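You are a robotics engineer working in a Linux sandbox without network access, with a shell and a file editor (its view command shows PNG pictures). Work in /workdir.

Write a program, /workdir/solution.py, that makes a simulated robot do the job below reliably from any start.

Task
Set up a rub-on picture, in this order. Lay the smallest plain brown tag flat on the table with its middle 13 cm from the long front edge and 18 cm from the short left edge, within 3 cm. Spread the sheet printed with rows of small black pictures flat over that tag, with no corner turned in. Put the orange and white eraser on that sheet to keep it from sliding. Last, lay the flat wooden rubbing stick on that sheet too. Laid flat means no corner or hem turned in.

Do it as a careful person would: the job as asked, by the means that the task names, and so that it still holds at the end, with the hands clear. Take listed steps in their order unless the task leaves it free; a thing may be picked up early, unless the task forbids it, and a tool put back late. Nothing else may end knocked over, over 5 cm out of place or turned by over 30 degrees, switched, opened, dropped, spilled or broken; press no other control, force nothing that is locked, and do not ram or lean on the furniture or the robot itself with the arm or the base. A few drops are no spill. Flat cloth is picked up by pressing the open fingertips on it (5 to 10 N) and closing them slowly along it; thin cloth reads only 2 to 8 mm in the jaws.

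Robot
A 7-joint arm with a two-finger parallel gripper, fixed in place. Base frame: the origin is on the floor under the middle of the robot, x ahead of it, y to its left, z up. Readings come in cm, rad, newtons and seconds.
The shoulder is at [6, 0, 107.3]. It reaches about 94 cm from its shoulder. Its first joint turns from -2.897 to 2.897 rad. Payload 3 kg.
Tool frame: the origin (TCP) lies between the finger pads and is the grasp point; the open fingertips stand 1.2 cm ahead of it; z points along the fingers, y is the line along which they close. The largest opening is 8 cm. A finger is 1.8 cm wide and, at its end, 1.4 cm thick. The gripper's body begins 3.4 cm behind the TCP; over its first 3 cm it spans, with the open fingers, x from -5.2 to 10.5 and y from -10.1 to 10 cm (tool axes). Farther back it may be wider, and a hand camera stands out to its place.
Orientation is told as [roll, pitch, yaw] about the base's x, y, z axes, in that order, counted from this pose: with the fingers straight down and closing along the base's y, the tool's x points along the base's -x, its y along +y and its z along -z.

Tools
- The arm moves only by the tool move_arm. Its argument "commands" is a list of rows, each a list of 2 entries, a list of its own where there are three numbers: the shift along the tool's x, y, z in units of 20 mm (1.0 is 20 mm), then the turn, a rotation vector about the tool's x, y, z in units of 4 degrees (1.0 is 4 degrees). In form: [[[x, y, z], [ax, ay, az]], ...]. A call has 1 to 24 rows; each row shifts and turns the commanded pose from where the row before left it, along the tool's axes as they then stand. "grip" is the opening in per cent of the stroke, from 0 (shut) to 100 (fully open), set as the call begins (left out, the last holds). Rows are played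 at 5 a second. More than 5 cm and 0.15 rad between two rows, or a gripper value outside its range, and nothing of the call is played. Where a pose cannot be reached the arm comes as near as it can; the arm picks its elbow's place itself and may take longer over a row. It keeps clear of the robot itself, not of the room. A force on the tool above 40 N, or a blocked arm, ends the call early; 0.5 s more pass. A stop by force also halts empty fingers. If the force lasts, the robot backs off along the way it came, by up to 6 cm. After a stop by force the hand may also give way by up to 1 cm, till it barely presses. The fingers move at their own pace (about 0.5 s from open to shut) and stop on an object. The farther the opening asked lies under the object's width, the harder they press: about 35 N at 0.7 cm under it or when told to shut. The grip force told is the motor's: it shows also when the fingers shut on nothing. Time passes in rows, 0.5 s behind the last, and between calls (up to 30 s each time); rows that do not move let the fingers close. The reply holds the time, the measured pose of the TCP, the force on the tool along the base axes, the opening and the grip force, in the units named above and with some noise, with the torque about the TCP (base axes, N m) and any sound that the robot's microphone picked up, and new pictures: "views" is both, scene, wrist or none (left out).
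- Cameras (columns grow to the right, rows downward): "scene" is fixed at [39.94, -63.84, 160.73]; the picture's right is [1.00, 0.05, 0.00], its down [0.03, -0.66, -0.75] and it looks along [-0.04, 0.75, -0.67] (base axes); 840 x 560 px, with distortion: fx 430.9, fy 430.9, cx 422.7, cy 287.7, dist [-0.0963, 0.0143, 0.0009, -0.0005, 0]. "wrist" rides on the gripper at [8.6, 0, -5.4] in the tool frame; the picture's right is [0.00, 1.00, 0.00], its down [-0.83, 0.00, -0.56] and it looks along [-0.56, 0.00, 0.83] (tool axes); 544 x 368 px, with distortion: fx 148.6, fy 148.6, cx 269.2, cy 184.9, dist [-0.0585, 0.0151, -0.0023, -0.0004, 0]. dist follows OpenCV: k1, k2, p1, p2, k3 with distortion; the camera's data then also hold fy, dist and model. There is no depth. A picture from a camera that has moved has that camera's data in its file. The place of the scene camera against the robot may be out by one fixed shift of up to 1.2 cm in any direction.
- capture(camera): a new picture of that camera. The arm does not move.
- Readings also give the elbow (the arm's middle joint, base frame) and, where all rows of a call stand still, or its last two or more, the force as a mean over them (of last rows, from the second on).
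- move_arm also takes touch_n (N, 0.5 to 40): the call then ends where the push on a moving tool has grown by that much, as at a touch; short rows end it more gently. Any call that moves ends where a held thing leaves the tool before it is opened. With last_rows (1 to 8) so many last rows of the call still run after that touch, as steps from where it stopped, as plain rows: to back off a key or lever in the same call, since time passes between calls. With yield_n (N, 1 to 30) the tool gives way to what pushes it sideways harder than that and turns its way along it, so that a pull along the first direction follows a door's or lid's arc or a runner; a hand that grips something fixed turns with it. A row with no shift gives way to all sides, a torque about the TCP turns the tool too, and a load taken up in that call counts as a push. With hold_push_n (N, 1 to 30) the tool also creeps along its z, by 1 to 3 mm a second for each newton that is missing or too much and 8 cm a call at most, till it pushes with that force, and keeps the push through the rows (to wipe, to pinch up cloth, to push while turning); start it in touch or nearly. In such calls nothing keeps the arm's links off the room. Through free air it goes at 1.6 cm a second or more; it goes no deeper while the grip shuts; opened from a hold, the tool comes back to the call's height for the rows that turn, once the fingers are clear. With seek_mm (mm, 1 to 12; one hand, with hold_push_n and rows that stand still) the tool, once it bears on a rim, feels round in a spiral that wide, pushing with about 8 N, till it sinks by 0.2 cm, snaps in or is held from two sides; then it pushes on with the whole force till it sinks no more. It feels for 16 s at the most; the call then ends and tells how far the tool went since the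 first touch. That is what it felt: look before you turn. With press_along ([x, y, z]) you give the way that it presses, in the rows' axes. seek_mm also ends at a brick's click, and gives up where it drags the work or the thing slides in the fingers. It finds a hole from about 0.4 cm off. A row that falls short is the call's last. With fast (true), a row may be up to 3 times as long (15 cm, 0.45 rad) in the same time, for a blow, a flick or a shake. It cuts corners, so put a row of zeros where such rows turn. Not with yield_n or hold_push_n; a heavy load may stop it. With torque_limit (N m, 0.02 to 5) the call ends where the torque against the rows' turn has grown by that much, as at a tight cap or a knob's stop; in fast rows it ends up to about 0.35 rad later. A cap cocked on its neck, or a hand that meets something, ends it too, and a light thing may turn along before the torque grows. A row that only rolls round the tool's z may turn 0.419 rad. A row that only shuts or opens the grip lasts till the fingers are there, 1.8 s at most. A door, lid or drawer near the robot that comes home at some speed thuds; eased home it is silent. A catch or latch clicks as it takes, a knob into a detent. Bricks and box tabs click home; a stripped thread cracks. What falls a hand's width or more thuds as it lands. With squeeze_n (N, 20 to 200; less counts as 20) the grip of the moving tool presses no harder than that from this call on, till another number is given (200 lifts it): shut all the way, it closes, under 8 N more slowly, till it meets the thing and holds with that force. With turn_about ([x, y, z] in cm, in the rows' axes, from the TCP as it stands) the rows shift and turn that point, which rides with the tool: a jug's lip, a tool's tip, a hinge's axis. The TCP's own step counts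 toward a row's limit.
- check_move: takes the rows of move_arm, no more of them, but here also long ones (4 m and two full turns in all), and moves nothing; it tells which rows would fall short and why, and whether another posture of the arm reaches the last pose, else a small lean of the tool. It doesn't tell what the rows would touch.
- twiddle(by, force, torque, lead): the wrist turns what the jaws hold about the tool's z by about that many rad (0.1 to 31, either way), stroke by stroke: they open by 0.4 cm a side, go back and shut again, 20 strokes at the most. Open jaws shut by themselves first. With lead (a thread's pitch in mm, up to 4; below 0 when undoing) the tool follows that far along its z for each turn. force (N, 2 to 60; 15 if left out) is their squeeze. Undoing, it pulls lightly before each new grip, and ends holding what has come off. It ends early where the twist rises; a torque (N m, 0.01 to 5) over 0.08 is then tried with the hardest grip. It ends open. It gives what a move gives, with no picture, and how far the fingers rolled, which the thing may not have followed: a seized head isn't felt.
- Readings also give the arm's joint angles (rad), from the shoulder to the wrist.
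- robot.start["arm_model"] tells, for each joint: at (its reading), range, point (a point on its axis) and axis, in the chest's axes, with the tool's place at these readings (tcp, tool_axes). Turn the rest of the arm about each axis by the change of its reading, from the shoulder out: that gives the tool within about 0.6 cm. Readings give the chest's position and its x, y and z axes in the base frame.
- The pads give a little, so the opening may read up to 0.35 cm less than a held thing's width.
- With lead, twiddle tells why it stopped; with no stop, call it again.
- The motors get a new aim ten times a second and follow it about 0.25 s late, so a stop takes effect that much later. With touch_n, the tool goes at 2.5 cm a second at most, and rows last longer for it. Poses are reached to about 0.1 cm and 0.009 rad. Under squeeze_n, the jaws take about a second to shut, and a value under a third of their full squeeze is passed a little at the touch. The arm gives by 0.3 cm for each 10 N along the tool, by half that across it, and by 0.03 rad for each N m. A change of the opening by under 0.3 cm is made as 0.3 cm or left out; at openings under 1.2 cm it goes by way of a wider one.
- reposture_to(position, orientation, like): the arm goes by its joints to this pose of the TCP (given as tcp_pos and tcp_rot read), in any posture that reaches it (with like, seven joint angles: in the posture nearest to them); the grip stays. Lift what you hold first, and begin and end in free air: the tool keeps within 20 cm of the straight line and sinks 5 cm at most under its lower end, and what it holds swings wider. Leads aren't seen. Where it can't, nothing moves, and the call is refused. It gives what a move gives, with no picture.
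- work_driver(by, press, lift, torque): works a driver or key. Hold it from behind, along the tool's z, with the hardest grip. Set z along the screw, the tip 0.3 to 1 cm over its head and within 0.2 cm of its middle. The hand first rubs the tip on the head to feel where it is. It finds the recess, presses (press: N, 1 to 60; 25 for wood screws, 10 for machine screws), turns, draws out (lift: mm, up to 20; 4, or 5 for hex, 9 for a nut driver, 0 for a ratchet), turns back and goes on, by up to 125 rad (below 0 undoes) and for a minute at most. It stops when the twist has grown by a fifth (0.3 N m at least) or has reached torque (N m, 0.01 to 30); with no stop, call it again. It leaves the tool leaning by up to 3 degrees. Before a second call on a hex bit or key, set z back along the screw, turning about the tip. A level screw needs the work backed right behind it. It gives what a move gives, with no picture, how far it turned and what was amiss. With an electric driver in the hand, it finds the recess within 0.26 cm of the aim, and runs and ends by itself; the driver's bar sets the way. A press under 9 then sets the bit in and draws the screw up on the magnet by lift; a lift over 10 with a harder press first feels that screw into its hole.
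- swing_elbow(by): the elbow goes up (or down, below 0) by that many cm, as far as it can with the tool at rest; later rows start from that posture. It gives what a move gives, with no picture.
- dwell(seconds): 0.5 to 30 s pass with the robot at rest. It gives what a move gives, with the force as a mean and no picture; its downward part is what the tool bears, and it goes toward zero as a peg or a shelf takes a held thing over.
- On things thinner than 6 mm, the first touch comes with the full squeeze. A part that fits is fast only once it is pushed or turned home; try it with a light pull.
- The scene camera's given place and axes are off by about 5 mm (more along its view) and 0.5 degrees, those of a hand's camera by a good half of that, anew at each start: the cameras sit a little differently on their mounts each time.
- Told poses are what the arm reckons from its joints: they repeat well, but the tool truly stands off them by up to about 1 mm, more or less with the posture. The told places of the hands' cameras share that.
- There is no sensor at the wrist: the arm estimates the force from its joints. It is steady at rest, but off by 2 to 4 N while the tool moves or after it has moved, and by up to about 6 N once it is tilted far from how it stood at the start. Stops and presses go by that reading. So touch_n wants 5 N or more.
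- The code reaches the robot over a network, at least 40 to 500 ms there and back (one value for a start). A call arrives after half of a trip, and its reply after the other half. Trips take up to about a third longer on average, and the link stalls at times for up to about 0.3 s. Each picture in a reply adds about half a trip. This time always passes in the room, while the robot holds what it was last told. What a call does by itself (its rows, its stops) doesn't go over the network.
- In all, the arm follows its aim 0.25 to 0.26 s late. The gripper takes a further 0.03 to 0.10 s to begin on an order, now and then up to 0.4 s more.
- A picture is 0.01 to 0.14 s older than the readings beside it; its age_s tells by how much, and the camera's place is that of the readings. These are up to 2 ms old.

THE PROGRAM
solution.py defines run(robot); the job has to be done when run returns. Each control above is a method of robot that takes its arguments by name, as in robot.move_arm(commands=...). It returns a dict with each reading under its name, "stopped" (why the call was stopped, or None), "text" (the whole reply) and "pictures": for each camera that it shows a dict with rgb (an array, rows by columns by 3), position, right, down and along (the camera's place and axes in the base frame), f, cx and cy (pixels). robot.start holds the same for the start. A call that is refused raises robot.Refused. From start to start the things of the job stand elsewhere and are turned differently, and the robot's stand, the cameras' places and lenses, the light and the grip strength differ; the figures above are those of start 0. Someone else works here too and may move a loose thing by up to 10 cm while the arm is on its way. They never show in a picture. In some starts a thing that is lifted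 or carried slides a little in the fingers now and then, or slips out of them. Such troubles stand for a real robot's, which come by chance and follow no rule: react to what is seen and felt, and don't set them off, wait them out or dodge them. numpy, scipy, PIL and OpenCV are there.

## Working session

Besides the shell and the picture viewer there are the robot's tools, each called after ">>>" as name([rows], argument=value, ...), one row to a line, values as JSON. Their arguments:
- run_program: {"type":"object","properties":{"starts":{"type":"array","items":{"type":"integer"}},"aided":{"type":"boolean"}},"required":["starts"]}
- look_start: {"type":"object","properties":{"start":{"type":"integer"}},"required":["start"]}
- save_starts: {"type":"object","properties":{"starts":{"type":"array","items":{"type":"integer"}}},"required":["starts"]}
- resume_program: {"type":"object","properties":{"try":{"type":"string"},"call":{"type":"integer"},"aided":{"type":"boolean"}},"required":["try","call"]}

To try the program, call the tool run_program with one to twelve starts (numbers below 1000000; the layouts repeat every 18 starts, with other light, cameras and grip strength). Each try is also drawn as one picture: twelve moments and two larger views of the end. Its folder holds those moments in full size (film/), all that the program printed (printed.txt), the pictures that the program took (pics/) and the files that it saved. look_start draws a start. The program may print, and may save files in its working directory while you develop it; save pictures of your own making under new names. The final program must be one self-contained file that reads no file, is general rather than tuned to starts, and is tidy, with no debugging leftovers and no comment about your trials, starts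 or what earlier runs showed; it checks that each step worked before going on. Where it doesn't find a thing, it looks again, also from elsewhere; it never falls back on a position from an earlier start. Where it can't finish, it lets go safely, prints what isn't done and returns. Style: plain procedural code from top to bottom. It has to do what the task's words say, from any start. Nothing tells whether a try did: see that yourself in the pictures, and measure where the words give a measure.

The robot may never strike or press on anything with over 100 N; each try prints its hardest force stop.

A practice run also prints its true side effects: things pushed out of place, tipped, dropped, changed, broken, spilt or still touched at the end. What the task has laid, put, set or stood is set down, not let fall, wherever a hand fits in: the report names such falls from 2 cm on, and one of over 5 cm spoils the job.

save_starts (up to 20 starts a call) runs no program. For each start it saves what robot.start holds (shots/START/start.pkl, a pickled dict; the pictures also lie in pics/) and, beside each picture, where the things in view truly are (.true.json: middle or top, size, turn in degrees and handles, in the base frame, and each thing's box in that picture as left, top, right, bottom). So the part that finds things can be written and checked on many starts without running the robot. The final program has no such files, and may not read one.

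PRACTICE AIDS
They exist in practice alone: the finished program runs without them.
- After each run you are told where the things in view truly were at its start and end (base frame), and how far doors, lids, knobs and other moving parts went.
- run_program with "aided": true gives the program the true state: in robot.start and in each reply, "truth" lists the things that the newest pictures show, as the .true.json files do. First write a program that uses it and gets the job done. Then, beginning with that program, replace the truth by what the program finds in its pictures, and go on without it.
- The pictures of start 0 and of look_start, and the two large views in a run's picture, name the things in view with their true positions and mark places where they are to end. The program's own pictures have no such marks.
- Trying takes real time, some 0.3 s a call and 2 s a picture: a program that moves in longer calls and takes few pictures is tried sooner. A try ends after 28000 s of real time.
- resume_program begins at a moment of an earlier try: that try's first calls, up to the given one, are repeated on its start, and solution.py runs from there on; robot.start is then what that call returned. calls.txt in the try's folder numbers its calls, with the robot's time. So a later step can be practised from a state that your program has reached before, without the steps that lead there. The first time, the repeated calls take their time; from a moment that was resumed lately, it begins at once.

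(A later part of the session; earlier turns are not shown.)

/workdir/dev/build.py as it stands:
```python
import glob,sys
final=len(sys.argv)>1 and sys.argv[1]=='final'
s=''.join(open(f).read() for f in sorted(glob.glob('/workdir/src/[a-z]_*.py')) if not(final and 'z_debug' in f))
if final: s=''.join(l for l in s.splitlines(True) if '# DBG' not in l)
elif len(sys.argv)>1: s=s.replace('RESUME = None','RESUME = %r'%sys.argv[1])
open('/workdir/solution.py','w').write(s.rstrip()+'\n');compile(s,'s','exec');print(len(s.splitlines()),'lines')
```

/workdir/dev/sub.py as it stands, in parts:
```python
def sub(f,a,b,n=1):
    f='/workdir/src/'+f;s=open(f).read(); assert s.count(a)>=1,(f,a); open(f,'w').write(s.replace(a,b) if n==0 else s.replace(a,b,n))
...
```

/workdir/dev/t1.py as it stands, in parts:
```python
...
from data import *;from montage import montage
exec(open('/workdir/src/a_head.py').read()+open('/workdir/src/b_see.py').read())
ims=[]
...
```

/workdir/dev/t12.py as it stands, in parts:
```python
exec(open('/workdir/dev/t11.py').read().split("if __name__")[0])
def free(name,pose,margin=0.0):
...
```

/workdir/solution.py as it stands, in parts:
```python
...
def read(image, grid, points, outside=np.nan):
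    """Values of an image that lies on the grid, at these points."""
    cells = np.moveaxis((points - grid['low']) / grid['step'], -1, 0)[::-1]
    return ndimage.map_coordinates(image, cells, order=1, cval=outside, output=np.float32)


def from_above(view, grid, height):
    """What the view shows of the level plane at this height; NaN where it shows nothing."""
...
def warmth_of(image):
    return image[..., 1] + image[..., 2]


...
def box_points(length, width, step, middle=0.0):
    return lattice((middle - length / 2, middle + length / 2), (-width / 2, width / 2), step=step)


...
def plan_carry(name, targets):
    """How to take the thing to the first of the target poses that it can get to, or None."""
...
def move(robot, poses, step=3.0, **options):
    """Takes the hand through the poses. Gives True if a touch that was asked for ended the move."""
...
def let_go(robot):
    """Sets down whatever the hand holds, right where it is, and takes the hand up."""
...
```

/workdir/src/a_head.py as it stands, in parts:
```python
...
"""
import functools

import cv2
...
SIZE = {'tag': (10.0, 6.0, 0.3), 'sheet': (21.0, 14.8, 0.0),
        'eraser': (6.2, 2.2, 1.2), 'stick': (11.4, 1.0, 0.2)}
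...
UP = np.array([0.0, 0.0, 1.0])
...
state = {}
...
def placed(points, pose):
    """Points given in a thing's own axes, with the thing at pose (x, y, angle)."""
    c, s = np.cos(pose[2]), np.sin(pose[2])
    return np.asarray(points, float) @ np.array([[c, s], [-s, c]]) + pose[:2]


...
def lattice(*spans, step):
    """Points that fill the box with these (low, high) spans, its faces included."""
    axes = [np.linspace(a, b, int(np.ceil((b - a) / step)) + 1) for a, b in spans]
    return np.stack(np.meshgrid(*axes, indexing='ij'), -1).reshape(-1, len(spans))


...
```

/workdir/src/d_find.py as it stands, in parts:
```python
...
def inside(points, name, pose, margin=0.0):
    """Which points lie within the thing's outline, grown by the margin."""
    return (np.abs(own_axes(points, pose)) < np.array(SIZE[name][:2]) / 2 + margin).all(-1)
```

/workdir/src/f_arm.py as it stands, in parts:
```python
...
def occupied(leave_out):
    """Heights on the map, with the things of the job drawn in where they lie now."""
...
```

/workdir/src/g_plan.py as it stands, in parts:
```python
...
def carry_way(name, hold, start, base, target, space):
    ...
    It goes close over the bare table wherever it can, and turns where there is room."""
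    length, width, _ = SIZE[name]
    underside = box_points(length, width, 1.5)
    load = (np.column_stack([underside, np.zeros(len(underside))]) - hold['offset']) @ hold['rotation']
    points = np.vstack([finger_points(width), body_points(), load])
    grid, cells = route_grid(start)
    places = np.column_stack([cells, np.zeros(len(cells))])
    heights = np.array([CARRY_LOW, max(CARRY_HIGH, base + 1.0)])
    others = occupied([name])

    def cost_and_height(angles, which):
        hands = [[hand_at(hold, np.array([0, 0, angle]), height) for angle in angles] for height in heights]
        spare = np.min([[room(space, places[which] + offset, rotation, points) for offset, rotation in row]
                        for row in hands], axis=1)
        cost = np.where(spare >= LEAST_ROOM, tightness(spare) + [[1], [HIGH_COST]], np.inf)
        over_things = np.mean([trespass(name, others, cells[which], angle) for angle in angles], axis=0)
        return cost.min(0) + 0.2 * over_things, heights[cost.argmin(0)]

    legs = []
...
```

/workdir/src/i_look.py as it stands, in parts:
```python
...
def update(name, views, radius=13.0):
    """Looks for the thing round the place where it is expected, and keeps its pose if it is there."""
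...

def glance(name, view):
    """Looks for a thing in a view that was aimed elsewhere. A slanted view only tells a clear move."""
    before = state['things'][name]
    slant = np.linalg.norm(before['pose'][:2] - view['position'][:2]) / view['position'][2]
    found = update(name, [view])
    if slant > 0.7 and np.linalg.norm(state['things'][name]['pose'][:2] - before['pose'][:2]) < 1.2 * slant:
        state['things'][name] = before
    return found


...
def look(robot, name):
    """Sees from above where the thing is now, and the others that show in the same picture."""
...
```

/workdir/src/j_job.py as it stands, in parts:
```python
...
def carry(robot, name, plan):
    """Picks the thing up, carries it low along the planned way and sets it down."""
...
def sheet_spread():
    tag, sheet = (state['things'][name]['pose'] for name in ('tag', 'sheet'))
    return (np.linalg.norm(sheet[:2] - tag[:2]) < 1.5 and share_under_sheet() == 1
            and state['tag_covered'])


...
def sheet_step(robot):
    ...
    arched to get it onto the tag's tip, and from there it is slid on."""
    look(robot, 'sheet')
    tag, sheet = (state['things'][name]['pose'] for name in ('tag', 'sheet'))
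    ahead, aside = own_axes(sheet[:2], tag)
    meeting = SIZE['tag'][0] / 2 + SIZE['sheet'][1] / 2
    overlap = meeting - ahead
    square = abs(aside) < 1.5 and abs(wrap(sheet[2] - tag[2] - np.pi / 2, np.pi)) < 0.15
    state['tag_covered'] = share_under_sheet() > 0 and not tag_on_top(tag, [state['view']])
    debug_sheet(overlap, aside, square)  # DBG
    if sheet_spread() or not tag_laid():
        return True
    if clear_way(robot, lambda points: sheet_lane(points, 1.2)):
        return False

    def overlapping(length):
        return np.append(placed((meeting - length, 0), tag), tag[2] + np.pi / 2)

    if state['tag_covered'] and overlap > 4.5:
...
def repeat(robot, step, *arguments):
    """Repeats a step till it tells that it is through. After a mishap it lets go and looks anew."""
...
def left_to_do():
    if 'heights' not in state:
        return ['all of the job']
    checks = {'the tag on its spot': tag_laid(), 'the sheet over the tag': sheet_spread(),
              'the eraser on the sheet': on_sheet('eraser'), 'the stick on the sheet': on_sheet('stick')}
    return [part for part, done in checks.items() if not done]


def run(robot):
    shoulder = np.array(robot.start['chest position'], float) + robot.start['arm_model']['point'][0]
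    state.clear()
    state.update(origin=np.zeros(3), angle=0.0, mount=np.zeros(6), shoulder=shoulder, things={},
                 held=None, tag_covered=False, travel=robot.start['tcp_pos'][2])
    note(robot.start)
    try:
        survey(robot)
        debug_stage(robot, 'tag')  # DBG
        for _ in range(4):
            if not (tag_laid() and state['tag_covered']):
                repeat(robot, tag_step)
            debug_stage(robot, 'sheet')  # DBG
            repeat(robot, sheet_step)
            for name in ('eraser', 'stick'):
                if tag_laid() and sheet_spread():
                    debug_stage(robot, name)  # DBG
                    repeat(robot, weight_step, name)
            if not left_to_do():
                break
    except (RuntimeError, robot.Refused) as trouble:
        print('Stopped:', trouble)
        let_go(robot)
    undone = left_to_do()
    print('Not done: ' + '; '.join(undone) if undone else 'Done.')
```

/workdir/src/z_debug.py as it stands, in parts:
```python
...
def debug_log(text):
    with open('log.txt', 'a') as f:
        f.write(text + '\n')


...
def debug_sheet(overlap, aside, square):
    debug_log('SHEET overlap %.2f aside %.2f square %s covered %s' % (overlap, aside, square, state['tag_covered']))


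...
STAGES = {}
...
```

View /workdir/runs/016_start17/film.png

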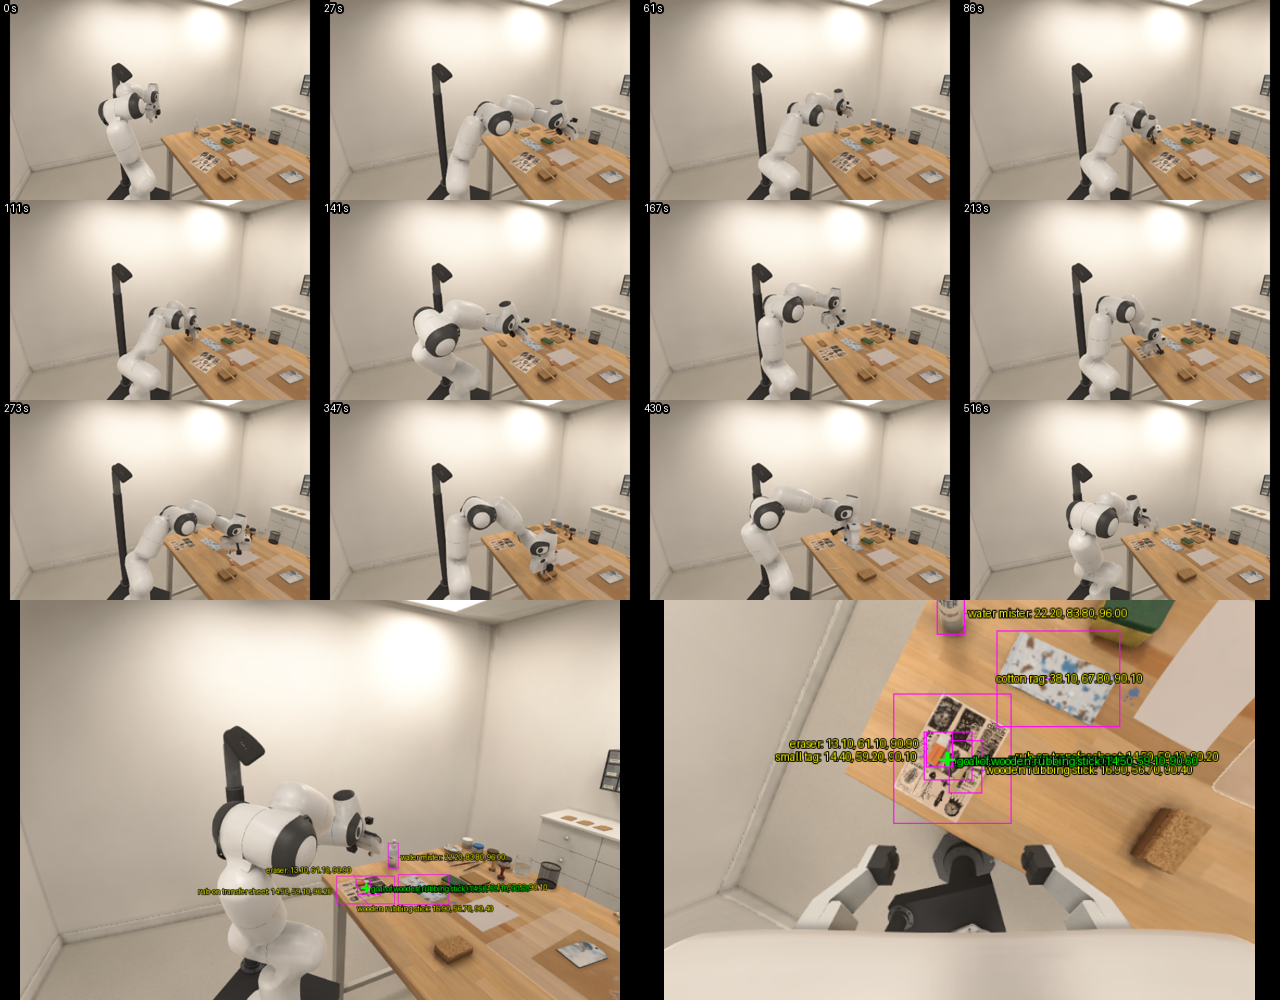

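```bash
cd /workdir && cat > /tmp/e1.py <<'EOF'
import sys
sys.path.insert(0,'/workdir/dev')
from sub import *
sub('g_plan.py', """    others = occupied([name])

    def cost_and_height""", """    onto_sheet = inside(target[:2], 'sheet', state['things']['sheet']['pose'])
    others = occupied([name, 'sheet', 'tag'] if onto_sheet else [name])

    def cost_and_height""")
EOF
cat dev/sub.py; python /tmp/e1.py; grep -n "onto_sheet" src/*.py; grep -n "MISHAP" -B6 -A6 runs/016_start21/log.txt | cut -c1-220 | head -60
```

```text
def sub(f,a,b,n=1):
    f='/workdir/src/'+f;s=open(f).read(); assert s.count(a)>=1,(f,a); open(f,'w').write(s.replace(a,b) if n==0 else s.replace(a,b,n))
def func(f,name,new):
    import re
    f='/workdir/src/'+f;s=open(f).read()
    m=re.search(r'^def %s\(.*?(?=^\S|\Z)'%name,s.replace('def %s('%name,'def %s('%name),re.S|re.M)
    i=s.index('def %s('%name) if not s.startswith('def %s('%name) else 0
    i=re.search(r'^def %s\('%name,s,re.M).start()
    m=re.search(r'\n\n+(?=\S)',s[i:]);j=i+m.start() if m else len(s.rstrip())
    if new: s=s[:i]+new.strip('\n')+s[j:]
    else: s=s[:i]+s[j:].lstrip('\n')
    open(f,'w').write(s)
src/g_plan.py:118:    onto_sheet = inside(target[:2], 'sheet', state['things']['sheet']['pose'])
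src/g_plan.py:119:    others = occupied([name, 'sheet', 'tag'] if onto_sheet else [name])
63-  #46 note<move t94.3 p[14.41, 22.81, 2.27] yaw269 tilt0 F[-2.0, 0.3, -0.2] w7.98/0 q1 1.33 q7 -2.52  
64-  #47 note<move t96.3 p[14.47, 22.83, 1.34] yaw269 tilt0 F[-1.3, 0.0, 0.5] w7.97/0 q1 1.32 q7 -2.52 stopped in row 7: the force on the tool changed by as much as was asked; the commanded pos 
65-  #48 note<move t97.1 p[14.46, 22.86, 1.46] yaw269 tilt0 F[-1.2, 0.2, -0.2] w7.98/0 q1 1.32 q7 -2.52  
66-  #49 note<rest t99.7 p[14.44, 22.84, 1.46] yaw269 tilt0 F[0.2, 0.5, -0.3] w5.91/17 q1 1.32 q7 -2.52  
67-  #50 note<move t100.9 p[14.49, 22.85, 2.84] yaw269 tilt0 F[-0.3, 0.3, -0.5] w5.91/18 q1 1.32 q7 -2.51  
68-  #51 note<move t105.9 p[17.7, 12.99, 2.9] yaw180 tilt0 F[-1.1, 0.4, -0.4] w5.46/0 q1 1.56 q7 -0.97  
69:MISHAP the tag slipped out
70-  #52 note<rest t107.3 p[17.7, 13.0, 2.87] yaw180 tilt0 F[-1.1, 1.1, -0.5] w7.64/0 q1 1.55 q7 -0.96  
71-  #53 note<move t109.2 p[17.64, 13.07, 23.02] yaw180 tilt0 F[0.4, 0.7, -0.9] w7.64/0 q1 1.51 q7 -0.93  
72-STATE 53
73-  #54 note<fly t112.4 p[22.16, 5.49, 22.96] yaw301 tilt30 F[0.0, -1.2, -0.4] w7.64/0 q1 1.88 q7 -2.67  
74-  #55 note<rest t113.7 p[22.16, 5.49, 22.97] yaw301 tilt30 F[0.2, -1.3, -0.4] w8.00/0 q1 1.88 q7 -2.67  
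75-    see eraser (43.1 41.8 -128) b0.0 s0.96 truth (43.4 42.0 -131)
--
203-  #131 note<move t274.0 p[62.7, 20.14, 4.32] yaw-0 tilt0 F[-0.3, 1.3, 1.3] w3.60/0 q1 0.47 q7 1.31 stopped in row 7: the force on the tool changed by as much as was asked; the commanded pos 
204-  #132 note<move t274.7 p[62.7, 20.14, 4.32] yaw-0 tilt0 F[-0.2, 1.3, 0.7] w3.60/0 q1 0.47 q7 1.31  
205-  #133 note<rest t277.7 p[62.7, 20.14, 4.32] yaw0 tilt0 F[0.0, 1.1, -0.4] w0.90/24 q1 0.47 q7 1.30  
206-  #134 note<move t278.9 p[62.7, 20.13, 5.58] yaw-0 tilt0 F[-1.1, 0.4, -0.3] w0.90/25 q1 0.47 q7 1.31  
207-  #135 note<move t284.3 p[53.79, 8.05, 2.76] yaw69 tilt0 F[-0.2, -1.6, -0.9] w0.91/18 q1 0.66 q7 0.24  
208-  #136 note<move t289.2 p[21.52, 12.87, 2.68] yaw90 tilt0 F[-0.1, 0.5, -0.2] w0.00/20 q1 1.02 q7 0.62 stopped in row 21: the held thing left the tool; the commanded pose is now the measured on 
209:MISHAP a move was stopped: stopped in row 21: the held thing left the tool; the commanded pose is now the measured one
210-  #137 note<rest t290.6 p[21.54, 12.86, 2.67] yaw90 tilt0 F[0.0, 0.4, -0.1] w2.60/0 q1 1.01 q7 0.61  
211-  #138 note<move t292.6 p[21.54, 12.89, 22.95] yaw90 tilt0 F[-0.3, 0.1, -0.7] w2.60/0 q1 0.99 q7 0.52  
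212-STATE 138
213-  #139 note<fly t297.8 p[25.5, 5.09, 23.01] yaw297 tilt30 F[0.2, -0.3, -0.5] w2.60/0 q1 1.66 q7 -2.76  
214-  #140 note<rest t299.0 p[25.51, 5.09, 23.02] yaw297 tilt30 F[0.2, -0.5, -0.4] w8.00/0 q1 1.66 q7 -2.76  
215-    see sheet (18.3 13.0 91) b0.0 s0.95 truth (18.4 13.0 90)
```

```bash
cd /workdir && cat > /tmp/e2.py <<'EOF'
import sys
sys.path.insert(0,'/workdir/dev')
from sub import *
sub('a_head.py', "import functools\n", "import contextlib\nimport functools\n")
sub('j_job.py', """        print('Stopped:', trouble)
        let_go(robot)
""", """        print('Stopped:', trouble)
        with contextlib.suppress(RuntimeError, robot.Refused):
            let_go(robot)
""")
sub('i_look.py', '''def glance(name, view):''', '''def corners_out(view):
    """True if the sheet covers the wood at all four of its corners."""
    corners = lattice((-1, 1), (-1, 1), step=2) * (np.array(SIZE['sheet'][:2]) / 2 - 1.0)
    spots = placed(corners[:, None] + box_points(0.8, 0.8, 0.2), state['things']['sheet']['pose'])
    warmth = warmth_of(from_above(view, {'xy': spots}, 0.0))
    debug_log('CORNERS %s' % np.round(np.median(warmth, axis=1), 2))  # DBG
    return not ((warmth > -0.08).mean(1) > 0.7).any()


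def glance(name, view):''')
sub('j_job.py', """    debug_sheet(overlap, aside, square)  # DBG
""", """    state['sheet_flat'] = corners_out(state['view'])
    debug_sheet(overlap, aside, square)  # DBG
""")
sub('j_job.py', """'the sheet over the tag': sheet_spread(),
""", """'the sheet over the tag': sheet_spread(),
              "the sheet's corners flat": state['sheet_flat'],
""")
sub('j_job.py', "held=None, tag_covered=False,", "held=None, tag_covered=False, sheet_flat=False,")
s=open('/workdir/src/z_debug.py').read()
s+='''

def debug_put(robot, name, pose):
    """Staging: let the thing go just over a place."""
    global touch_down
    if name == 'tag':
        repeat(robot, tag_step)
    real = touch_down
    for _ in range(4):
        look(robot, name)
        if np.linalg.norm(state['things'][name]['pose'][:2] - pose[:2]) < 3:
            return
        count = [0]

        def fake(robot, position, rotation, clear=0.0):
            count[0] += 1
            if count[0] == 1:
                return real(robot, position, rotation, clear)
            move(robot, [(position + 0.5 * UP, rotation)])
        touch_down = fake
        try:
            carry(robot, name, plan_carry(name, [pose, pose + (0, 0, np.pi)]))
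        except RuntimeError as e:
            debug_log('staging: %s' % e)
            let_go(robot)
        touch_down = real
'''
open('/workdir/src/z_debug.py','w').write(s)
EOF
python /tmp/e2.py && python dev/build.py && cat >> solution.py <<'EOF'


def _stage(robot):
    k = int(abs(state['shoulder'][0] * 7 + state['shoulder'][1] * 3)) % 3
    pose = [np.array([22., 36, np.pi / 2]), np.array([28., 35, 0.3]), np.array([26., 30, 1.0])][k]
    debug_log('staging to %s' % pose)
    debug_put(robot, 'tag', pose)
STAGES.update(tag=_stage)
EOF
```

```text
1644 lines
```

>>> run_program(starts=[1,9,15,2], aided=true)

```text
start 1: the program ran to its end; ended at 439 s after 219 calls; force stops 0; side effects: rag was pushed out of place; picture: runs/017_start1/film.png
truly, at the start (base frame, cm): small tag middle [35.3, 69.9, 90.1], turned -45.0 degrees; near left table corner top [14.1, 45.3, 90.0], turned -45.0 degrees; rub-on transfer sheet middle [36.1, 29.0, 90.0], its own corners [[24.6, 23.2, 90.1], [37.7, 16.3, 90.0], [47.5, 34.8, 90.0], [34.4, 41.7, 90.1]], 100% lying open; eraser middle [51.9, 44.5, 90.6], turned -72.0 degrees; wooden rubbing stick middle [50.9, 18.4, 93.1], turned -45.0 degrees; mister button middle [22.2, 69.7, 103.4], slid to -0.0 (shut 0.0, open 0.7); water mister middle [22.2, 69.7, 96.0], turned -45.0 degrees; cotton rag middle [38.1, 53.6, 90.1], its own corners [[27.3, 56.7, 90.1], [42.2, 43.5, 90.1], [42.6, 43.7, 90.3], [27.6, 56.6, 90.3]], 53% lying open; sponge middle [51.2, 59.8, 91.6]
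truly, at the end (base frame, cm): small tag middle [14.4, 45.1, 90.1], turned -135.0 degrees; near left table corner top [14.1, 45.3, 90.0], turned -45.0 degrees; rub-on transfer sheet middle [14.8, 45.1, 90.2], its own corners [[2.2, 42.7, 90.0], [12.8, 32.4, 90.0], [27.4, 47.4, 90.2], [16.8, 57.8, 90.0]], 100% lying open; eraser middle [13.1, 47.0, 90.9], turned -135.0 degrees; wooden rubbing stick middle [17.1, 42.6, 90.4], turned 45.0 degrees; cotton rag middle [34.7, 48.1, 90.1], its own corners [[23.7, 49.5, 90.1], [40.1, 38.8, 90.1], [40.6, 39.1, 90.3], [23.9, 49.4, 90.4]], 54% lying open; mister button middle [22.2, 69.7, 103.4], slid to -0.0 (shut 0.0, open 0.7); water mister middle [22.2, 69.7, 96.0], turned -45.0 degrees
truly, parts that move: mister button slides from 0 (shut) to 7 (open) mm: -0 at the start, -0 to -0 on the way, -0 at the end
mishap: the fingers missed the tag
mishap: the fingers missed the tag
Done.

start 9: the program ran to its end; ended at 545 s after 260 calls; force stops 0; side effects: none; picture: runs/017_start9/film.png
truly, at the start (base frame, cm): small tag middle [36.4, 73.2, 90.1], turned -45.0 degrees; near left table corner top [14.1, 45.3, 90.0], turned -45.0 degrees; rub-on transfer sheet middle [36.1, 29.0, 90.0], its own corners [[24.6, 23.2, 90.1], [37.7, 16.2, 90.0], [47.5, 34.8, 90.0], [34.5, 41.7, 90.1]], 100% lying open; eraser middle [54.6, 47.9, 90.6], turned -127.0 degrees; wooden rubbing stick middle [50.9, 18.4, 93.1], turned -45.0 degrees; sanding block middle [50.9, 18.4, 91.5], turned 45.0 degrees
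truly, at the end (base frame, cm): small tag middle [14.4, 45.0, 90.1], turned -135.0 degrees; near left table corner top [14.1, 45.3, 90.0], turned -45.0 degrees; rub-on transfer sheet middle [15.6, 43.9, 90.2], its own corners [[3.0, 41.5, 90.0], [13.6, 31.2, 90.0], [28.2, 46.3, 90.0], [17.6, 56.5, 90.0]], 100% lying open; eraser middle [13.0, 46.5, 90.9], turned -134.0 degrees; wooden rubbing stick middle [17.9, 41.3, 90.4], turned 46.0 degrees; mister button middle [22.3, 69.6, 103.4], slid to -0.0 (shut 0.0, open 0.7); cotton rag middle [34.1, 54.8, 90.2], its own corners [[23.6, 55.4, 90.2], [40.5, 45.9, 90.1], [40.5, 46.1, 90.3], [23.5, 55.8, 90.7]], 53% lying open; water mister middle [22.3, 69.6, 96.0], turned -45.0 degrees; sponge middle [51.3, 59.8, 91.6]
truly, parts that move: mister button slides from 0 (shut) to 7 (open) mm: -0 at the start, -0 to -0 on the way, -0 at the end
mishap: a move was stopped: stopped in row 13: the held thing left the tool; the commanded pose is now the measured one
mishap: a move was stopped: stopped in row 16: the held thing left the tool; the commanded pose is now the measured one
Done.

start 15: the program ran to its end; ended at 772 s after 330 calls; force stops 0; side effects: rag was pushed out of place; picture: runs/017_start15/film.png
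truly, at the start (base frame, cm): small tag middle [82.4, 28.9, 90.1], turned -90.0 degrees; near left table corner top [47.0, 27.0, 90.0], turned -90.0 degrees; rub-on transfer sheet middle [51.0, 0.0, 90.0], its own corners [[38.8, 4.0, 90.1], [43.1, -10.2, 90.0], [63.2, -4.0, 90.0], [58.9, 10.1, 90.1]], 100% lying open; eraser middle [66.8, -12.5, 90.6], turned -149.0 degrees; wooden rubbing stick middle [54.0, -18.0, 93.1], turned -90.0 degrees; mister button middle [70.0, 38.5, 103.4], slid to -0.0 (shut 0.0, open 0.7); water mister middle [70.0, 38.5, 96.0], turned -90.0 degrees; cotton rag middle [69.8, 16.0, 90.1], its own corners [[64.4, 25.7, 90.1], [65.6, 5.9, 90.1], [66.1, 5.8, 90.3], [64.6, 25.5, 90.3]], 53% lying open
truly, at the end (base frame, cm): small tag middle [47.3, 27.3, 90.1], turned -180.0 degrees; near left table corner top [47.0, 27.0, 90.0], turned -90.0 degrees; rub-on transfer sheet middle [47.2, 27.6, 90.2], its own corners [[36.4, 34.6, 90.0], [37.0, 19.8, 90.0], [58.0, 20.7, 90.0], [57.4, 35.5, 90.0]], 100% lying open; eraser middle [47.2, 29.7, 90.9], turned -179.0 degrees; wooden rubbing stick middle [47.2, 24.5, 90.5], turned -178.0 degrees; cotton rag middle [64.1, 18.9, 90.1], its own corners [[60.0, 29.2, 90.1], [58.6, 9.6, 90.1], [59.0, 9.4, 90.2], [60.2, 29.0, 90.3]], 53% lying open; mister button middle [70.0, 38.5, 103.4], slid to -0.0 (shut 0.0, open 0.7); water mister middle [70.0, 38.5, 96.0], turned -90.0 degrees
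truly, parts that move: mister button slides from 0 (shut) to 7 (open) mm: -0 at the start, -0 to -0 on the way, -0 at the end
mishap: a move was stopped: stopped in row 15: the held thing left the tool; the commanded pose is now the measured one
mishap: a move was stopped: stopped in row 19: the held thing left the tool; the commanded pose is now the measured one
mishap: the fingers missed the stick
mishap: the fingers missed the stick
mishap: the fingers missed the stick
mishap: the fingers missed the stick
mishap: the fingers missed the stick
Done.

start 2: the program ran to its end; ended at 543 s after 232 calls; force stops 0; side effects: rag was pushed out of place; picture: runs/017_start2/film.png
truly, at the start (base frame, cm): small tag middle [17.5, 67.5, 90.1], turned -45.0 degrees; near left table corner top [14.1, 52.3, 90.0], turned -45.0 degrees; rub-on transfer sheet middle [36.0, 36.1, 90.0], its own corners [[24.6, 30.3, 90.1], [37.7, 23.3, 90.0], [47.5, 41.9, 90.0], [34.4, 48.8, 90.1]], 100% lying open; eraser middle [49.3, 48.4, 90.6], turned 5.0 degrees; wooden rubbing stick middle [50.9, 25.5, 93.1], turned -45.0 degrees; cotton rag middle [38.1, 60.7, 90.1], its own corners [[27.3, 63.8, 90.1], [42.2, 50.6, 90.1], [42.6, 50.8, 90.3], [27.6, 63.7, 90.3]], 53% lying open; mister button middle [22.2, 76.7, 103.4], slid to -0.0 (shut 0.0, open 0.7); sanding block middle [50.9, 25.5, 91.5], turned 45.0 degrees; water mister middle [22.2, 76.7, 96.0], turned -45.0 degrees; sponge middle [51.2, 66.8, 91.6]
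truly, at the end (base frame, cm): small tag middle [14.3, 52.1, 90.1], turned -135.0 degrees; near left table corner top [14.1, 52.3, 90.0], turned -45.0 degrees; rub-on transfer sheet middle [14.7, 52.2, 90.2], its own corners [[2.0, 49.9, 90.0], [12.6, 39.5, 90.0], [27.3, 54.5, 90.0], [16.7, 64.9, 90.0]], 100% lying open; eraser middle [13.0, 54.1, 90.9], turned 44.0 degrees; wooden rubbing stick middle [17.3, 50.0, 90.4], turned -135.0 degrees; cotton rag middle [32.4, 58.8, 90.1], its own corners [[22.5, 63.9, 90.1], [34.3, 48.1, 90.1], [34.8, 48.3, 90.3], [22.7, 63.8, 90.3]], 54% lying open; water mister middle [22.2, 76.7, 96.0], turned -45.0 degrees
truly, parts that move: mister button slides from 0 (shut) to 7 (open) mm: -0 at the start, -0 to -0 on the way, -0 at the end
mishap: a move was stopped: stopped in row 16: the held thing left the tool; the commanded pose is now the measured one
mishap: the tag has moved
Done.
```

```bash
cd /workdir && for s in 1 9 15 2; do echo == $s; grep -E "PLAN|MISHAP|STAGE|staging|CORNERS" runs/017_start$s/log.txt | cut -c1-130; done
```

```text
== 1
STAGE tag
staging to [28.  35.   0.3]
PLAN tag drag c0.0 off[ 0. -2.] yaw174 tilt0 skew0 from (15.1 45.3 90) to (14.3 22.3 90)
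PLAN tag carry c0.2 off[-0.3  0. ] yaw268 tilt0 skew0 from (14.5 26.4 88) to (18.0 13.0 0)
STAGED tag
PLAN tag push c0.0 off[0.  5.2] yaw17 tilt0 skew0 from (27.9 35.1 17) to (31.0 24.5 17)
PLAN tag carry c0.2 off[-0.3  0. ] yaw196 tilt0 skew0 from (30.9 25.3 16) to (18.0 13.0 0)
MISHAP the fingers missed the tag
PLAN tag carry c0.2 off[-0.3  0. ] yaw195 tilt0 skew0 from (31.1 24.7 15) to (18.0 13.0 0)
MISHAP the fingers missed the tag
PLAN tag carry c0.2 off[-0.3  0. ] yaw194 tilt0 skew0 from (31.3 23.9 14) to (18.0 13.0 0)
CORNERS [  nan -0.29 -0.27 -0.19]
CORNERS [-0.31 -0.3  -0.27 -0.2 ]
CORNERS [-0.32 -0.3  -0.26 -0.21]
CORNERS [-0.28 -0.29 -0.26 -0.33]
CORNERS [-0.3  -0.3  -0.29 -0.21]
PLAN eraser carry c1.0 off[ 0. -0.] yaw153 tilt0 skew0 from (44.9 39.0 -27) to (15.7 13.1 -90)
PLAN stick carry c0.0 off[0. 0.] yaw-0 tilt0 skew0 from (62.7 20.0 -0) to (21.6 13.2 90)
== 9
STAGE tag
staging to [22.         36.          1.57079633]
PLAN tag drag c0.0 off[ 1.3 -2.2] yaw174 tilt6 skew0 from (13.6 48.5 90) to (14.6 22.5 90)
PLAN tag carry c0.2 off[-0.3  0. ] yaw256 tilt0 skew0 from (14.4 24.9 76) to (18.0 13.0 0)
MISHAP a move was stopped: stopped in row 13: the held thing left the tool; the commanded pose is now the measured one
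PLAN tag carry c0.2 off[-0.3  0. ] yaw206 tilt0 skew0 from (14.5 22.7 26) to (18.0 13.0 0)
staging: the tag has moved
staging: a move was stopped: stopped in row 4: the held thing left the tool; the commanded pose is now the measured one
STAGED tag
PLAN tag push c0.0 off[-0.  -5.2] yaw181 tilt0 skew0 from (22.1 35.4 91) to (13.1 35.2 91)
PLAN tag drag c0.0 off[-2. -2.] yaw128 tilt0 skew0 from (14.4 35.1 92) to (14.5 22.1 92)
PLAN tag carry c0.6 off[-0.3  0. ] yaw283 tilt0 skew0 from (14.1 23.6 103) to (18.0 13.0 0)
CORNERS [  nan -0.29 -0.25 -0.04]
CORNERS [-0.32 -0.29 -0.27 -0.06]
CORNERS [-0.31 -0.29 -0.26 -0.07]
CORNERS [-0.29 -0.29 -0.26 -0.18]
CORNERS [-0.32 -0.3  -0.26 -0.05]
PLAN eraser carry c1.0 off[0. 0.] yaw279 tilt0 skew0 from (44.1 43.4 -81) to (15.9 12.9 -90)
PLAN stick carry c0.0 off[0. 0.] yaw-0 tilt0 skew0 from (62.6 20.0 -0) to (22.9 13.0 91)
MISHAP a move was stopped: stopped in row 16: the held thing left the tool; the commanded pose is now the measured one
PLAN stick carry c0.0 off[0. 0.] yaw8 tilt0 skew0 from (53.6 7.9 8) to (22.9 13.0 91)
== 15
STAGE tag
staging to [26. 30.  1.]
PLAN tag drag c0.0 off[ 1.1 -2. ] yaw186 tilt12 skew0 from (15.7 48.3 90) to (13.8 22.3 90)
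PLAN tag carry c0.2 off[-0.3  0. ] yaw255 tilt0 skew0 from (14.0 25.1 75) to (18.0 13.0 0)
staging: a move was stopped: stopped in row 19: the held thing left the tool; the commanded pose is now the measured one
STAGED tag
PLAN tag push c0.0 off[ 7.2 -0. ] yaw58 tilt0 skew0 from (26.0 30.0 58) to (21.2 22.4 58)
PLAN tag carry c0.2 off[-0.3  0. ] yaw237 tilt0 skew0 from (21.4 23.7 57) to (18.0 13.0 0)
MISHAP a move was stopped: stopped in row 15: the held thing left the tool; the commanded pose is now the measured one
PLAN tag carry c0.2 off[-0.3  0. ] yaw180 tilt0 skew0 from (21.1 19.2 0) to (18.0 13.0 0)
CORNERS [-0.28 -0.28 -0.25 -0.2 ]
CORNERS [-0.3  -0.29 -0.26 -0.17]
CORNERS [-0.3  -0.29 -0.27 -0.18]
CORNERS [-0.27 -0.3  -0.27 -0.28]
CORNERS [-0.29 -0.31 -0.28 -0.26]
PLAN eraser carry c0.0 off[ 0. -0.] yaw122 tilt0 skew0 from (57.1 32.8 -58) to (15.8 13.3 -89)
PLAN stick carry c0.0 off[0. 0.] yaw180 tilt0 skew0 from (62.7 20.0 -180) to (21.3 13.3 91)
MISHAP a move was stopped: stopped in row 19: the held thing left the tool; the commanded pose is now the measured one
PLAN stick carry c0.0 off[0. 0.] yaw91 tilt0 skew0 from (27.1 12.7 91) to (21.3 13.3 91)
MISHAP the fingers missed the stick
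PLAN stick carry c0.0 off[0. 0.] yaw91 tilt0 skew0 from (27.1 12.7 91) to (20.1 13.2 92)
MISHAP the fingers missed the stick
PLAN stick carry c0.0 off[0. 0.] yaw91 tilt0 skew0 from (27.2 12.7 91) to (20.2 13.3 92)
MISHAP the fingers missed the stick
PLAN stick carry c0.0 off[0. 0.] yaw92 tilt0 skew0 from (27.2 12.9 92) to (20.1 13.3 93)
MISHAP the fingers missed the stick
PLAN stick carry c0.0 off[0. 0.] yaw91 tilt0 skew0 from (27.0 12.9 91) to (20.1 13.3 93)
MISHAP the fingers missed the stick
CORNERS [-0.28 -0.3  -0.28 -0.29]
PLAN stick carry c3.0 off[0. 0.] yaw91 tilt0 skew0 from (26.7 12.9 91) to (38.0 12.0 90)
CORNERS [-0.28 -0.3  -0.29 -0.35]
PLAN stick carry c0.0 off[0. 0.] yaw89 tilt0 skew0 from (37.9 11.8 89) to (20.3 13.2 93)
== 2
STAGE tag
staging to [26. 30.  1.]
PLAN tag carry c0.2 off[-0.3  0. ] yaw90 tilt0 skew0 from (9.5 26.1 90) to (18.0 13.0 45)
MISHAP a move was stopped: stopped in row 16: the held thing left the tool; the commanded pose is now the measured one
PLAN tag carry c0.2 off[-0.3  0. ] yaw226 tilt0 skew0 from (13.7 17.8 46) to (18.0 13.0 0)
MISHAP the tag has moved
PLAN tag carry c0.4 off[-0.3  0. ] yaw212 tilt0 skew0 from (7.6 21.8 32) to (18.0 13.0 0)
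staging: a move was stopped: stopped in row 20: the held thing left the tool; the commanded pose is now the measured one
staging: a move was stopped: stopped in row 1: the held thing left the tool; the commanded pose is now the measured one
STAGED tag
PLAN tag push c0.0 off[ 7.2 -0. ] yaw57 tilt0 skew0 from (26.1 30.0 57) to (21.2 22.4 57)
PLAN tag carry c0.2 off[-0.3  0. ] yaw237 tilt0 skew0 from (21.4 24.0 57) to (18.0 13.0 0)
CORNERS [-0.28 -0.29 -0.26 -0.18]
CORNERS [-0.29 -0.29 -0.27 -0.15]
CORNERS [-0.29 -0.29 -0.27 -0.16]
CORNERS [-0.28 -0.31 -0.27 -0.21]
CORNERS [-0.28 -0.33 -0.28 -0.26]
PLAN eraser carry c0.0 off[0. 0.] yaw51 tilt0 skew0 from (45.4 35.1 51) to (15.6 13.4 90)
PLAN stick carry c0.0 off[0. 0.] yaw179 tilt0 skew0 from (62.8 19.9 179) to (21.5 13.4 90)
```

```bash
cd /workdir && awk '/from \(27.1 12.7 91\) to \(21.3/{p=1} p{print; n++} n>75{exit}' runs/017_start15/log.txt | cut -c1-150 | grep -v "note<fly"; ls runs/017_start9/pics | tail -30 | tr '\n' ' '
```

```text
PLAN stick carry c0.0 off[0. 0.] yaw91 tilt0 skew0 from (27.1 12.7 91) to (21.3 13.3 91)
  #223 note<move t523.3 p[27.18, 12.7, 9.27] yaw91 tilt0 F[0.8, 0.3, 2.8] w3.56/0 q1 0.38 q7 0.39  
  #224 note<rest t524.4 p[27.18, 12.71, 9.17] yaw91 tilt0 F[1.0, -0.4, 1.7] w3.56/0 q1 0.38 q7 0.39  
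    see stick (27.2 13.0 92) b0.0 s0.97 truth (27.3 12.9 -89)
  #225 note<move t526.0 p[27.04, 12.71, 4.06] yaw91 tilt1 F[0.7, 1.9, 1.2] w3.56/0 q1 0.38 q7 0.39  
  #226 note<rest t527.1 p[27.07, 12.69, 4.06] yaw91 tilt0 F[0.6, 1.8, 1.7] w3.56/0 q1 0.38 q7 0.39  
    see stick (27.2 13.1 92) b0.0 s0.97 truth (27.3 12.9 -89)
  #227 note<move t529.1 p[27.24, 13.1, 2.13] yaw91 tilt0 F[0.7, 1.1, 0.5] w3.56/0 q1 0.38 q7 0.38  
  #228 note<move t531.1 p[27.21, 13.11, 1.45] yaw91 tilt0 F[1.0, 0.2, 0.0] w3.56/0 q1 0.38 q7 0.38 stopped in row 6: the force on the tool changed by 
  #229 note<move t532.2 p[27.21, 13.11, 1.45] yaw92 tilt0 F[0.0, -0.3, 0.3] w3.56/0 q1 0.38 q7 0.37  
  #230 note<rest t535.3 p[27.21, 13.11, 1.5] yaw92 tilt0 F[-0.2, -0.2, 0.9] w0.00/11 q1 0.38 q7 0.37  
MISHAP the fingers missed the stick
  #231 note<rest t537.0 p[27.21, 13.11, 1.5] yaw92 tilt0 F[-0.1, -0.1, 0.6] w2.60/0 q1 0.38 q7 0.37  
  #232 note<move t539.5 p[27.25, 13.13, 23.05] yaw92 tilt0 F[0.9, 2.3, 0.9] w2.60/0 q1 0.36 q7 0.36  
STATE 232
  #234 note<rest t546.1 p[27.57, 10.11, 23.01] yaw288 tilt30 F[0.1, 2.0, 0.9] w8.00/0 q1 0.70 q7 -2.77  
    see sheet (16.8 13.1 92) b0.0 s0.94 truth (16.9 13.1 92)
    see tag (23.7 13.1 91) b0.0 s0.21 truth (18.0 13.1 0)
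    see eraser (14.8 12.9 -92) b0.0 s0.82 truth (14.8 13.1 -90)
    see stick (27.1 12.7 91) b0.0 s0.80 truth (27.2 13.0 -89)
PLAN stick carry c0.0 off[0. 0.] yaw91 tilt0 skew0 from (27.1 12.7 91) to (20.1 13.2 92)
  #236 note<move t555.0 p[27.2, 12.77, 9.19] yaw91 tilt0 F[1.0, 1.5, 1.7] w3.58/0 q1 0.37 q7 0.37  
  #237 note<rest t556.1 p[27.17, 12.75, 9.25] yaw91 tilt0 F[0.7, 1.5, 1.2] w3.58/0 q1 0.37 q7 0.37  
    see stick (27.1 13.0 92) b0.0 s0.98 truth (27.2 13.0 -89)
  #238 note<move t557.7 p[27.14, 12.77, 4.03] yaw91 tilt0 F[0.7, 0.1, 2.2] w3.58/0 q1 0.36 q7 0.38  
  #239 note<rest t558.7 p[27.14, 12.76, 4.0] yaw91 tilt0 F[0.7, 0.1, 2.0] w3.58/0 q1 0.36 q7 0.38  
    see stick (27.2 13.1 92) b0.0 s0.98 truth (27.2 13.0 -89)
  #240 note<move t560.6 p[27.2, 13.07, 2.22] yaw91 tilt0 F[1.3, -0.1, 1.1] w3.58/0 q1 0.36 q7 0.38  
  #241 note<move t562.7 p[27.19, 13.08, 1.47] yaw91 tilt0 F[0.8, -0.4, 1.9] w3.58/0 q1 0.36 q7 0.38 stopped in row 6: the force on the tool changed by
  #242 note<move t563.8 p[27.19, 13.08, 1.47] yaw91 tilt0 F[0.8, -0.4, 1.8] w3.58/0 q1 0.36 q7 0.38  
  #243 note<rest t567.0 p[27.2, 13.07, 1.5] yaw91 tilt0 F[1.0, 0.1, 0.6] w0.00/11 q1 0.36 q7 0.38  
MISHAP the fingers missed the stick
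  #244 note<rest t569.2 p[27.2, 13.07, 1.5] yaw91 tilt0 F[1.0, 0.0, 0.6] w2.60/0 q1 0.36 q7 0.38  
  #245 note<move t571.6 p[27.31, 13.16, 23.07] yaw91 tilt0 F[0.8, 0.7, -0.3] w2.60/0 q1 0.35 q7 0.36  
STATE 245
  #247 note<rest t578.3 p[27.49, 10.09, 22.99] yaw287 tilt30 F[0.7, -1.6, 1.6] w7.96/0 q1 0.70 q7 -2.76  
    see sheet (16.9 13.2 92) b0.0 s0.94 truth (16.9 13.0 92)
    see tag (23.7 11.8 -89) b0.0 s0.19 truth (18.0 13.1 0)
    see eraser (14.8 12.9 -91) b0.0 s0.83 truth (14.9 13.1 -90)
    see stick (27.2 12.7 91) b0.0 s0.82 truth (27.3 13.0 -89)
PLAN stick carry c0.0 off[0. 0.] yaw91 tilt0 skew0 from (27.2 12.7 91) to (20.2 13.3 92)
  #249 note<move t587.9 p[27.1, 12.73, 9.13] yaw92 tilt0 F[1.6, 0.5, 1.7] w3.55/0 q1 0.36 q7 0.37  
  #250 note<rest t589.0 p[27.11, 12.72, 9.18] yaw92 tilt0 F[1.6, 0.5, 1.7] w3.55/0 q1 0.36 q7 0.37  
    see stick (27.2 12.9 91) b0.0 s0.96 truth (27.3 13.0 -89)
  #251 note<move t590.6 p[27.23, 12.69, 3.95] yaw91 tilt0 F[1.4, 0.7, 1.5] w3.55/0 q1 0.35 q7 0.38  
  #252 note<rest t591.7 p[27.23, 12.69, 3.98] yaw91 tilt0 F[1.4, 0.8, 1.3] w3.55/0 q1 0.35 q7 0.38  
    see stick (27.2 13.1 91) b0.0 s0.98 truth (27.3 13.0 -89)
  #253 note<move t593.6 p[27.23, 13.12, 2.16] yaw91 tilt0 F[0.1, -0.1, 0.9] w3.55/0 q1 0.35 q7 0.38  
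  #254 note<move t595.9 p[27.19, 13.16, 1.45] yaw91 tilt0 F[1.1, 1.4, 3.4] w3.55/0 q1 0.35 q7 0.38 stopped in row 7: the force on the tool changed by 
  #255 note<move t596.9 p[27.2, 13.13, 1.47] yaw92 tilt0 F[0.3, 1.9, 1.0] w3.55/0 q1 0.35 q7 0.38  
  #256 note<rest t599.9 p[27.19, 13.14, 1.49] yaw92 tilt0 F[2.1, 1.2, 2.2] w0.00/15 q1 0.35 q7 0.38  
MISHAP the fingers missed the stick
  #257 note<rest t601.6 p[27.19, 13.14, 1.49] yaw92 tilt0 F[1.9, 1.5, 0.7] w2.60/0 q1 0.35 q7 0.38  
  #258 note<move t604.1 p[27.24, 13.14, 23.0] yaw92 tilt0 F[2.0, 0.8, 0.9] w2.60/0 q1 0.34 q7 0.36  
STATE 258
  #260 note<rest t610.9 p[27.52, 10.17, 22.98] yaw288 tilt30 F[0.3, 0.8, 2.5] w8.00/0 q1 0.70 q7 -2.77  
    see sheet (16.8 13.1 93) b0.0 s0.94 truth (16.9 13.0 93)
    see tag (21.6 15.3 9) b0.0 s0.18 truth (18.0 13.1 0)
    see eraser (14.8 12.9 -92) b0.0 s0.83 truth (14.8 13.0 -90)
    see stick (27.2 12.9 92) b0.0 s0.81 truth (27.3 13.0 -89)
PLAN stick carry c0.0 off[0. 0.] yaw92 tilt0 skew0 from (27.2 12.9 92) to (20.1 13.3 93)
  #262 note<move t620.1 p[27.18, 12.87, 9.22] yaw92 tilt0 F[2.9, 0.9, 2.2] w3.56/0 q1 0.36 q7 0.36  
  #263 note<rest t621.1 p[27.15, 12.88, 9.26] yaw92 tilt0 F[2.9, 1.1, 1.9] w3.56/0 q1 0.36 q7 0.36  
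    see stick (27.2 12.9 92) b0.0 s0.96 truth (27.3 13.0 -89)
  #264 note<move t622.9 p[27.26, 12.89, 3.96] yaw92 tilt0 F[1.8, 1.7, 0.4] w3.56/0 q1 0.35 q7 0.38  
  #265 note<rest t624.0 p[27.25, 12.89, 3.98] yaw92 tilt0 F[1.6, 1.7, 0.4] w3.56/0 q1 0.35 q7 0.38  
    see stick (27.2 13.0 92) b0.0 s0.99 truth (27.3 13.0 -89)
  #266 note<move t625.9 p[27.18, 12.97, 2.23] yaw91 tilt0 F[1.1, 1.3, 1.7] w3.56/0 q1 0.35 q7 0.39  
  #267 note<move t628.1 p[27.18, 13.1, 1.44] yaw91 tilt0 F[0.4, 0.1, 2.4] w3.56/0 q1 0.35 q7 0.39 stopped in row 6: the force on the tool changed by a
223_wrist.json 223_wrist.png 232_wrist.json 232_wrist.png 235_wrist.json 235_wrist.png 244_wrist.json 244_wrist.png 246_wrist.json 246_wrist.png 249_wrist.json 249_wrist.png 251_wrist.json 251_wrist.png 265_wrist.json 265_wrist.png 268_wrist.json 268_wrist.png 271_wrist.json 271_wrist.png 273_wrist.json 273_wrist.png 284_wrist.json 284_wrist.png 287_wrist.json 287_wrist.png 289_wrist.json 289_wrist.png 303_wrist.json 303_wrist.png 
```

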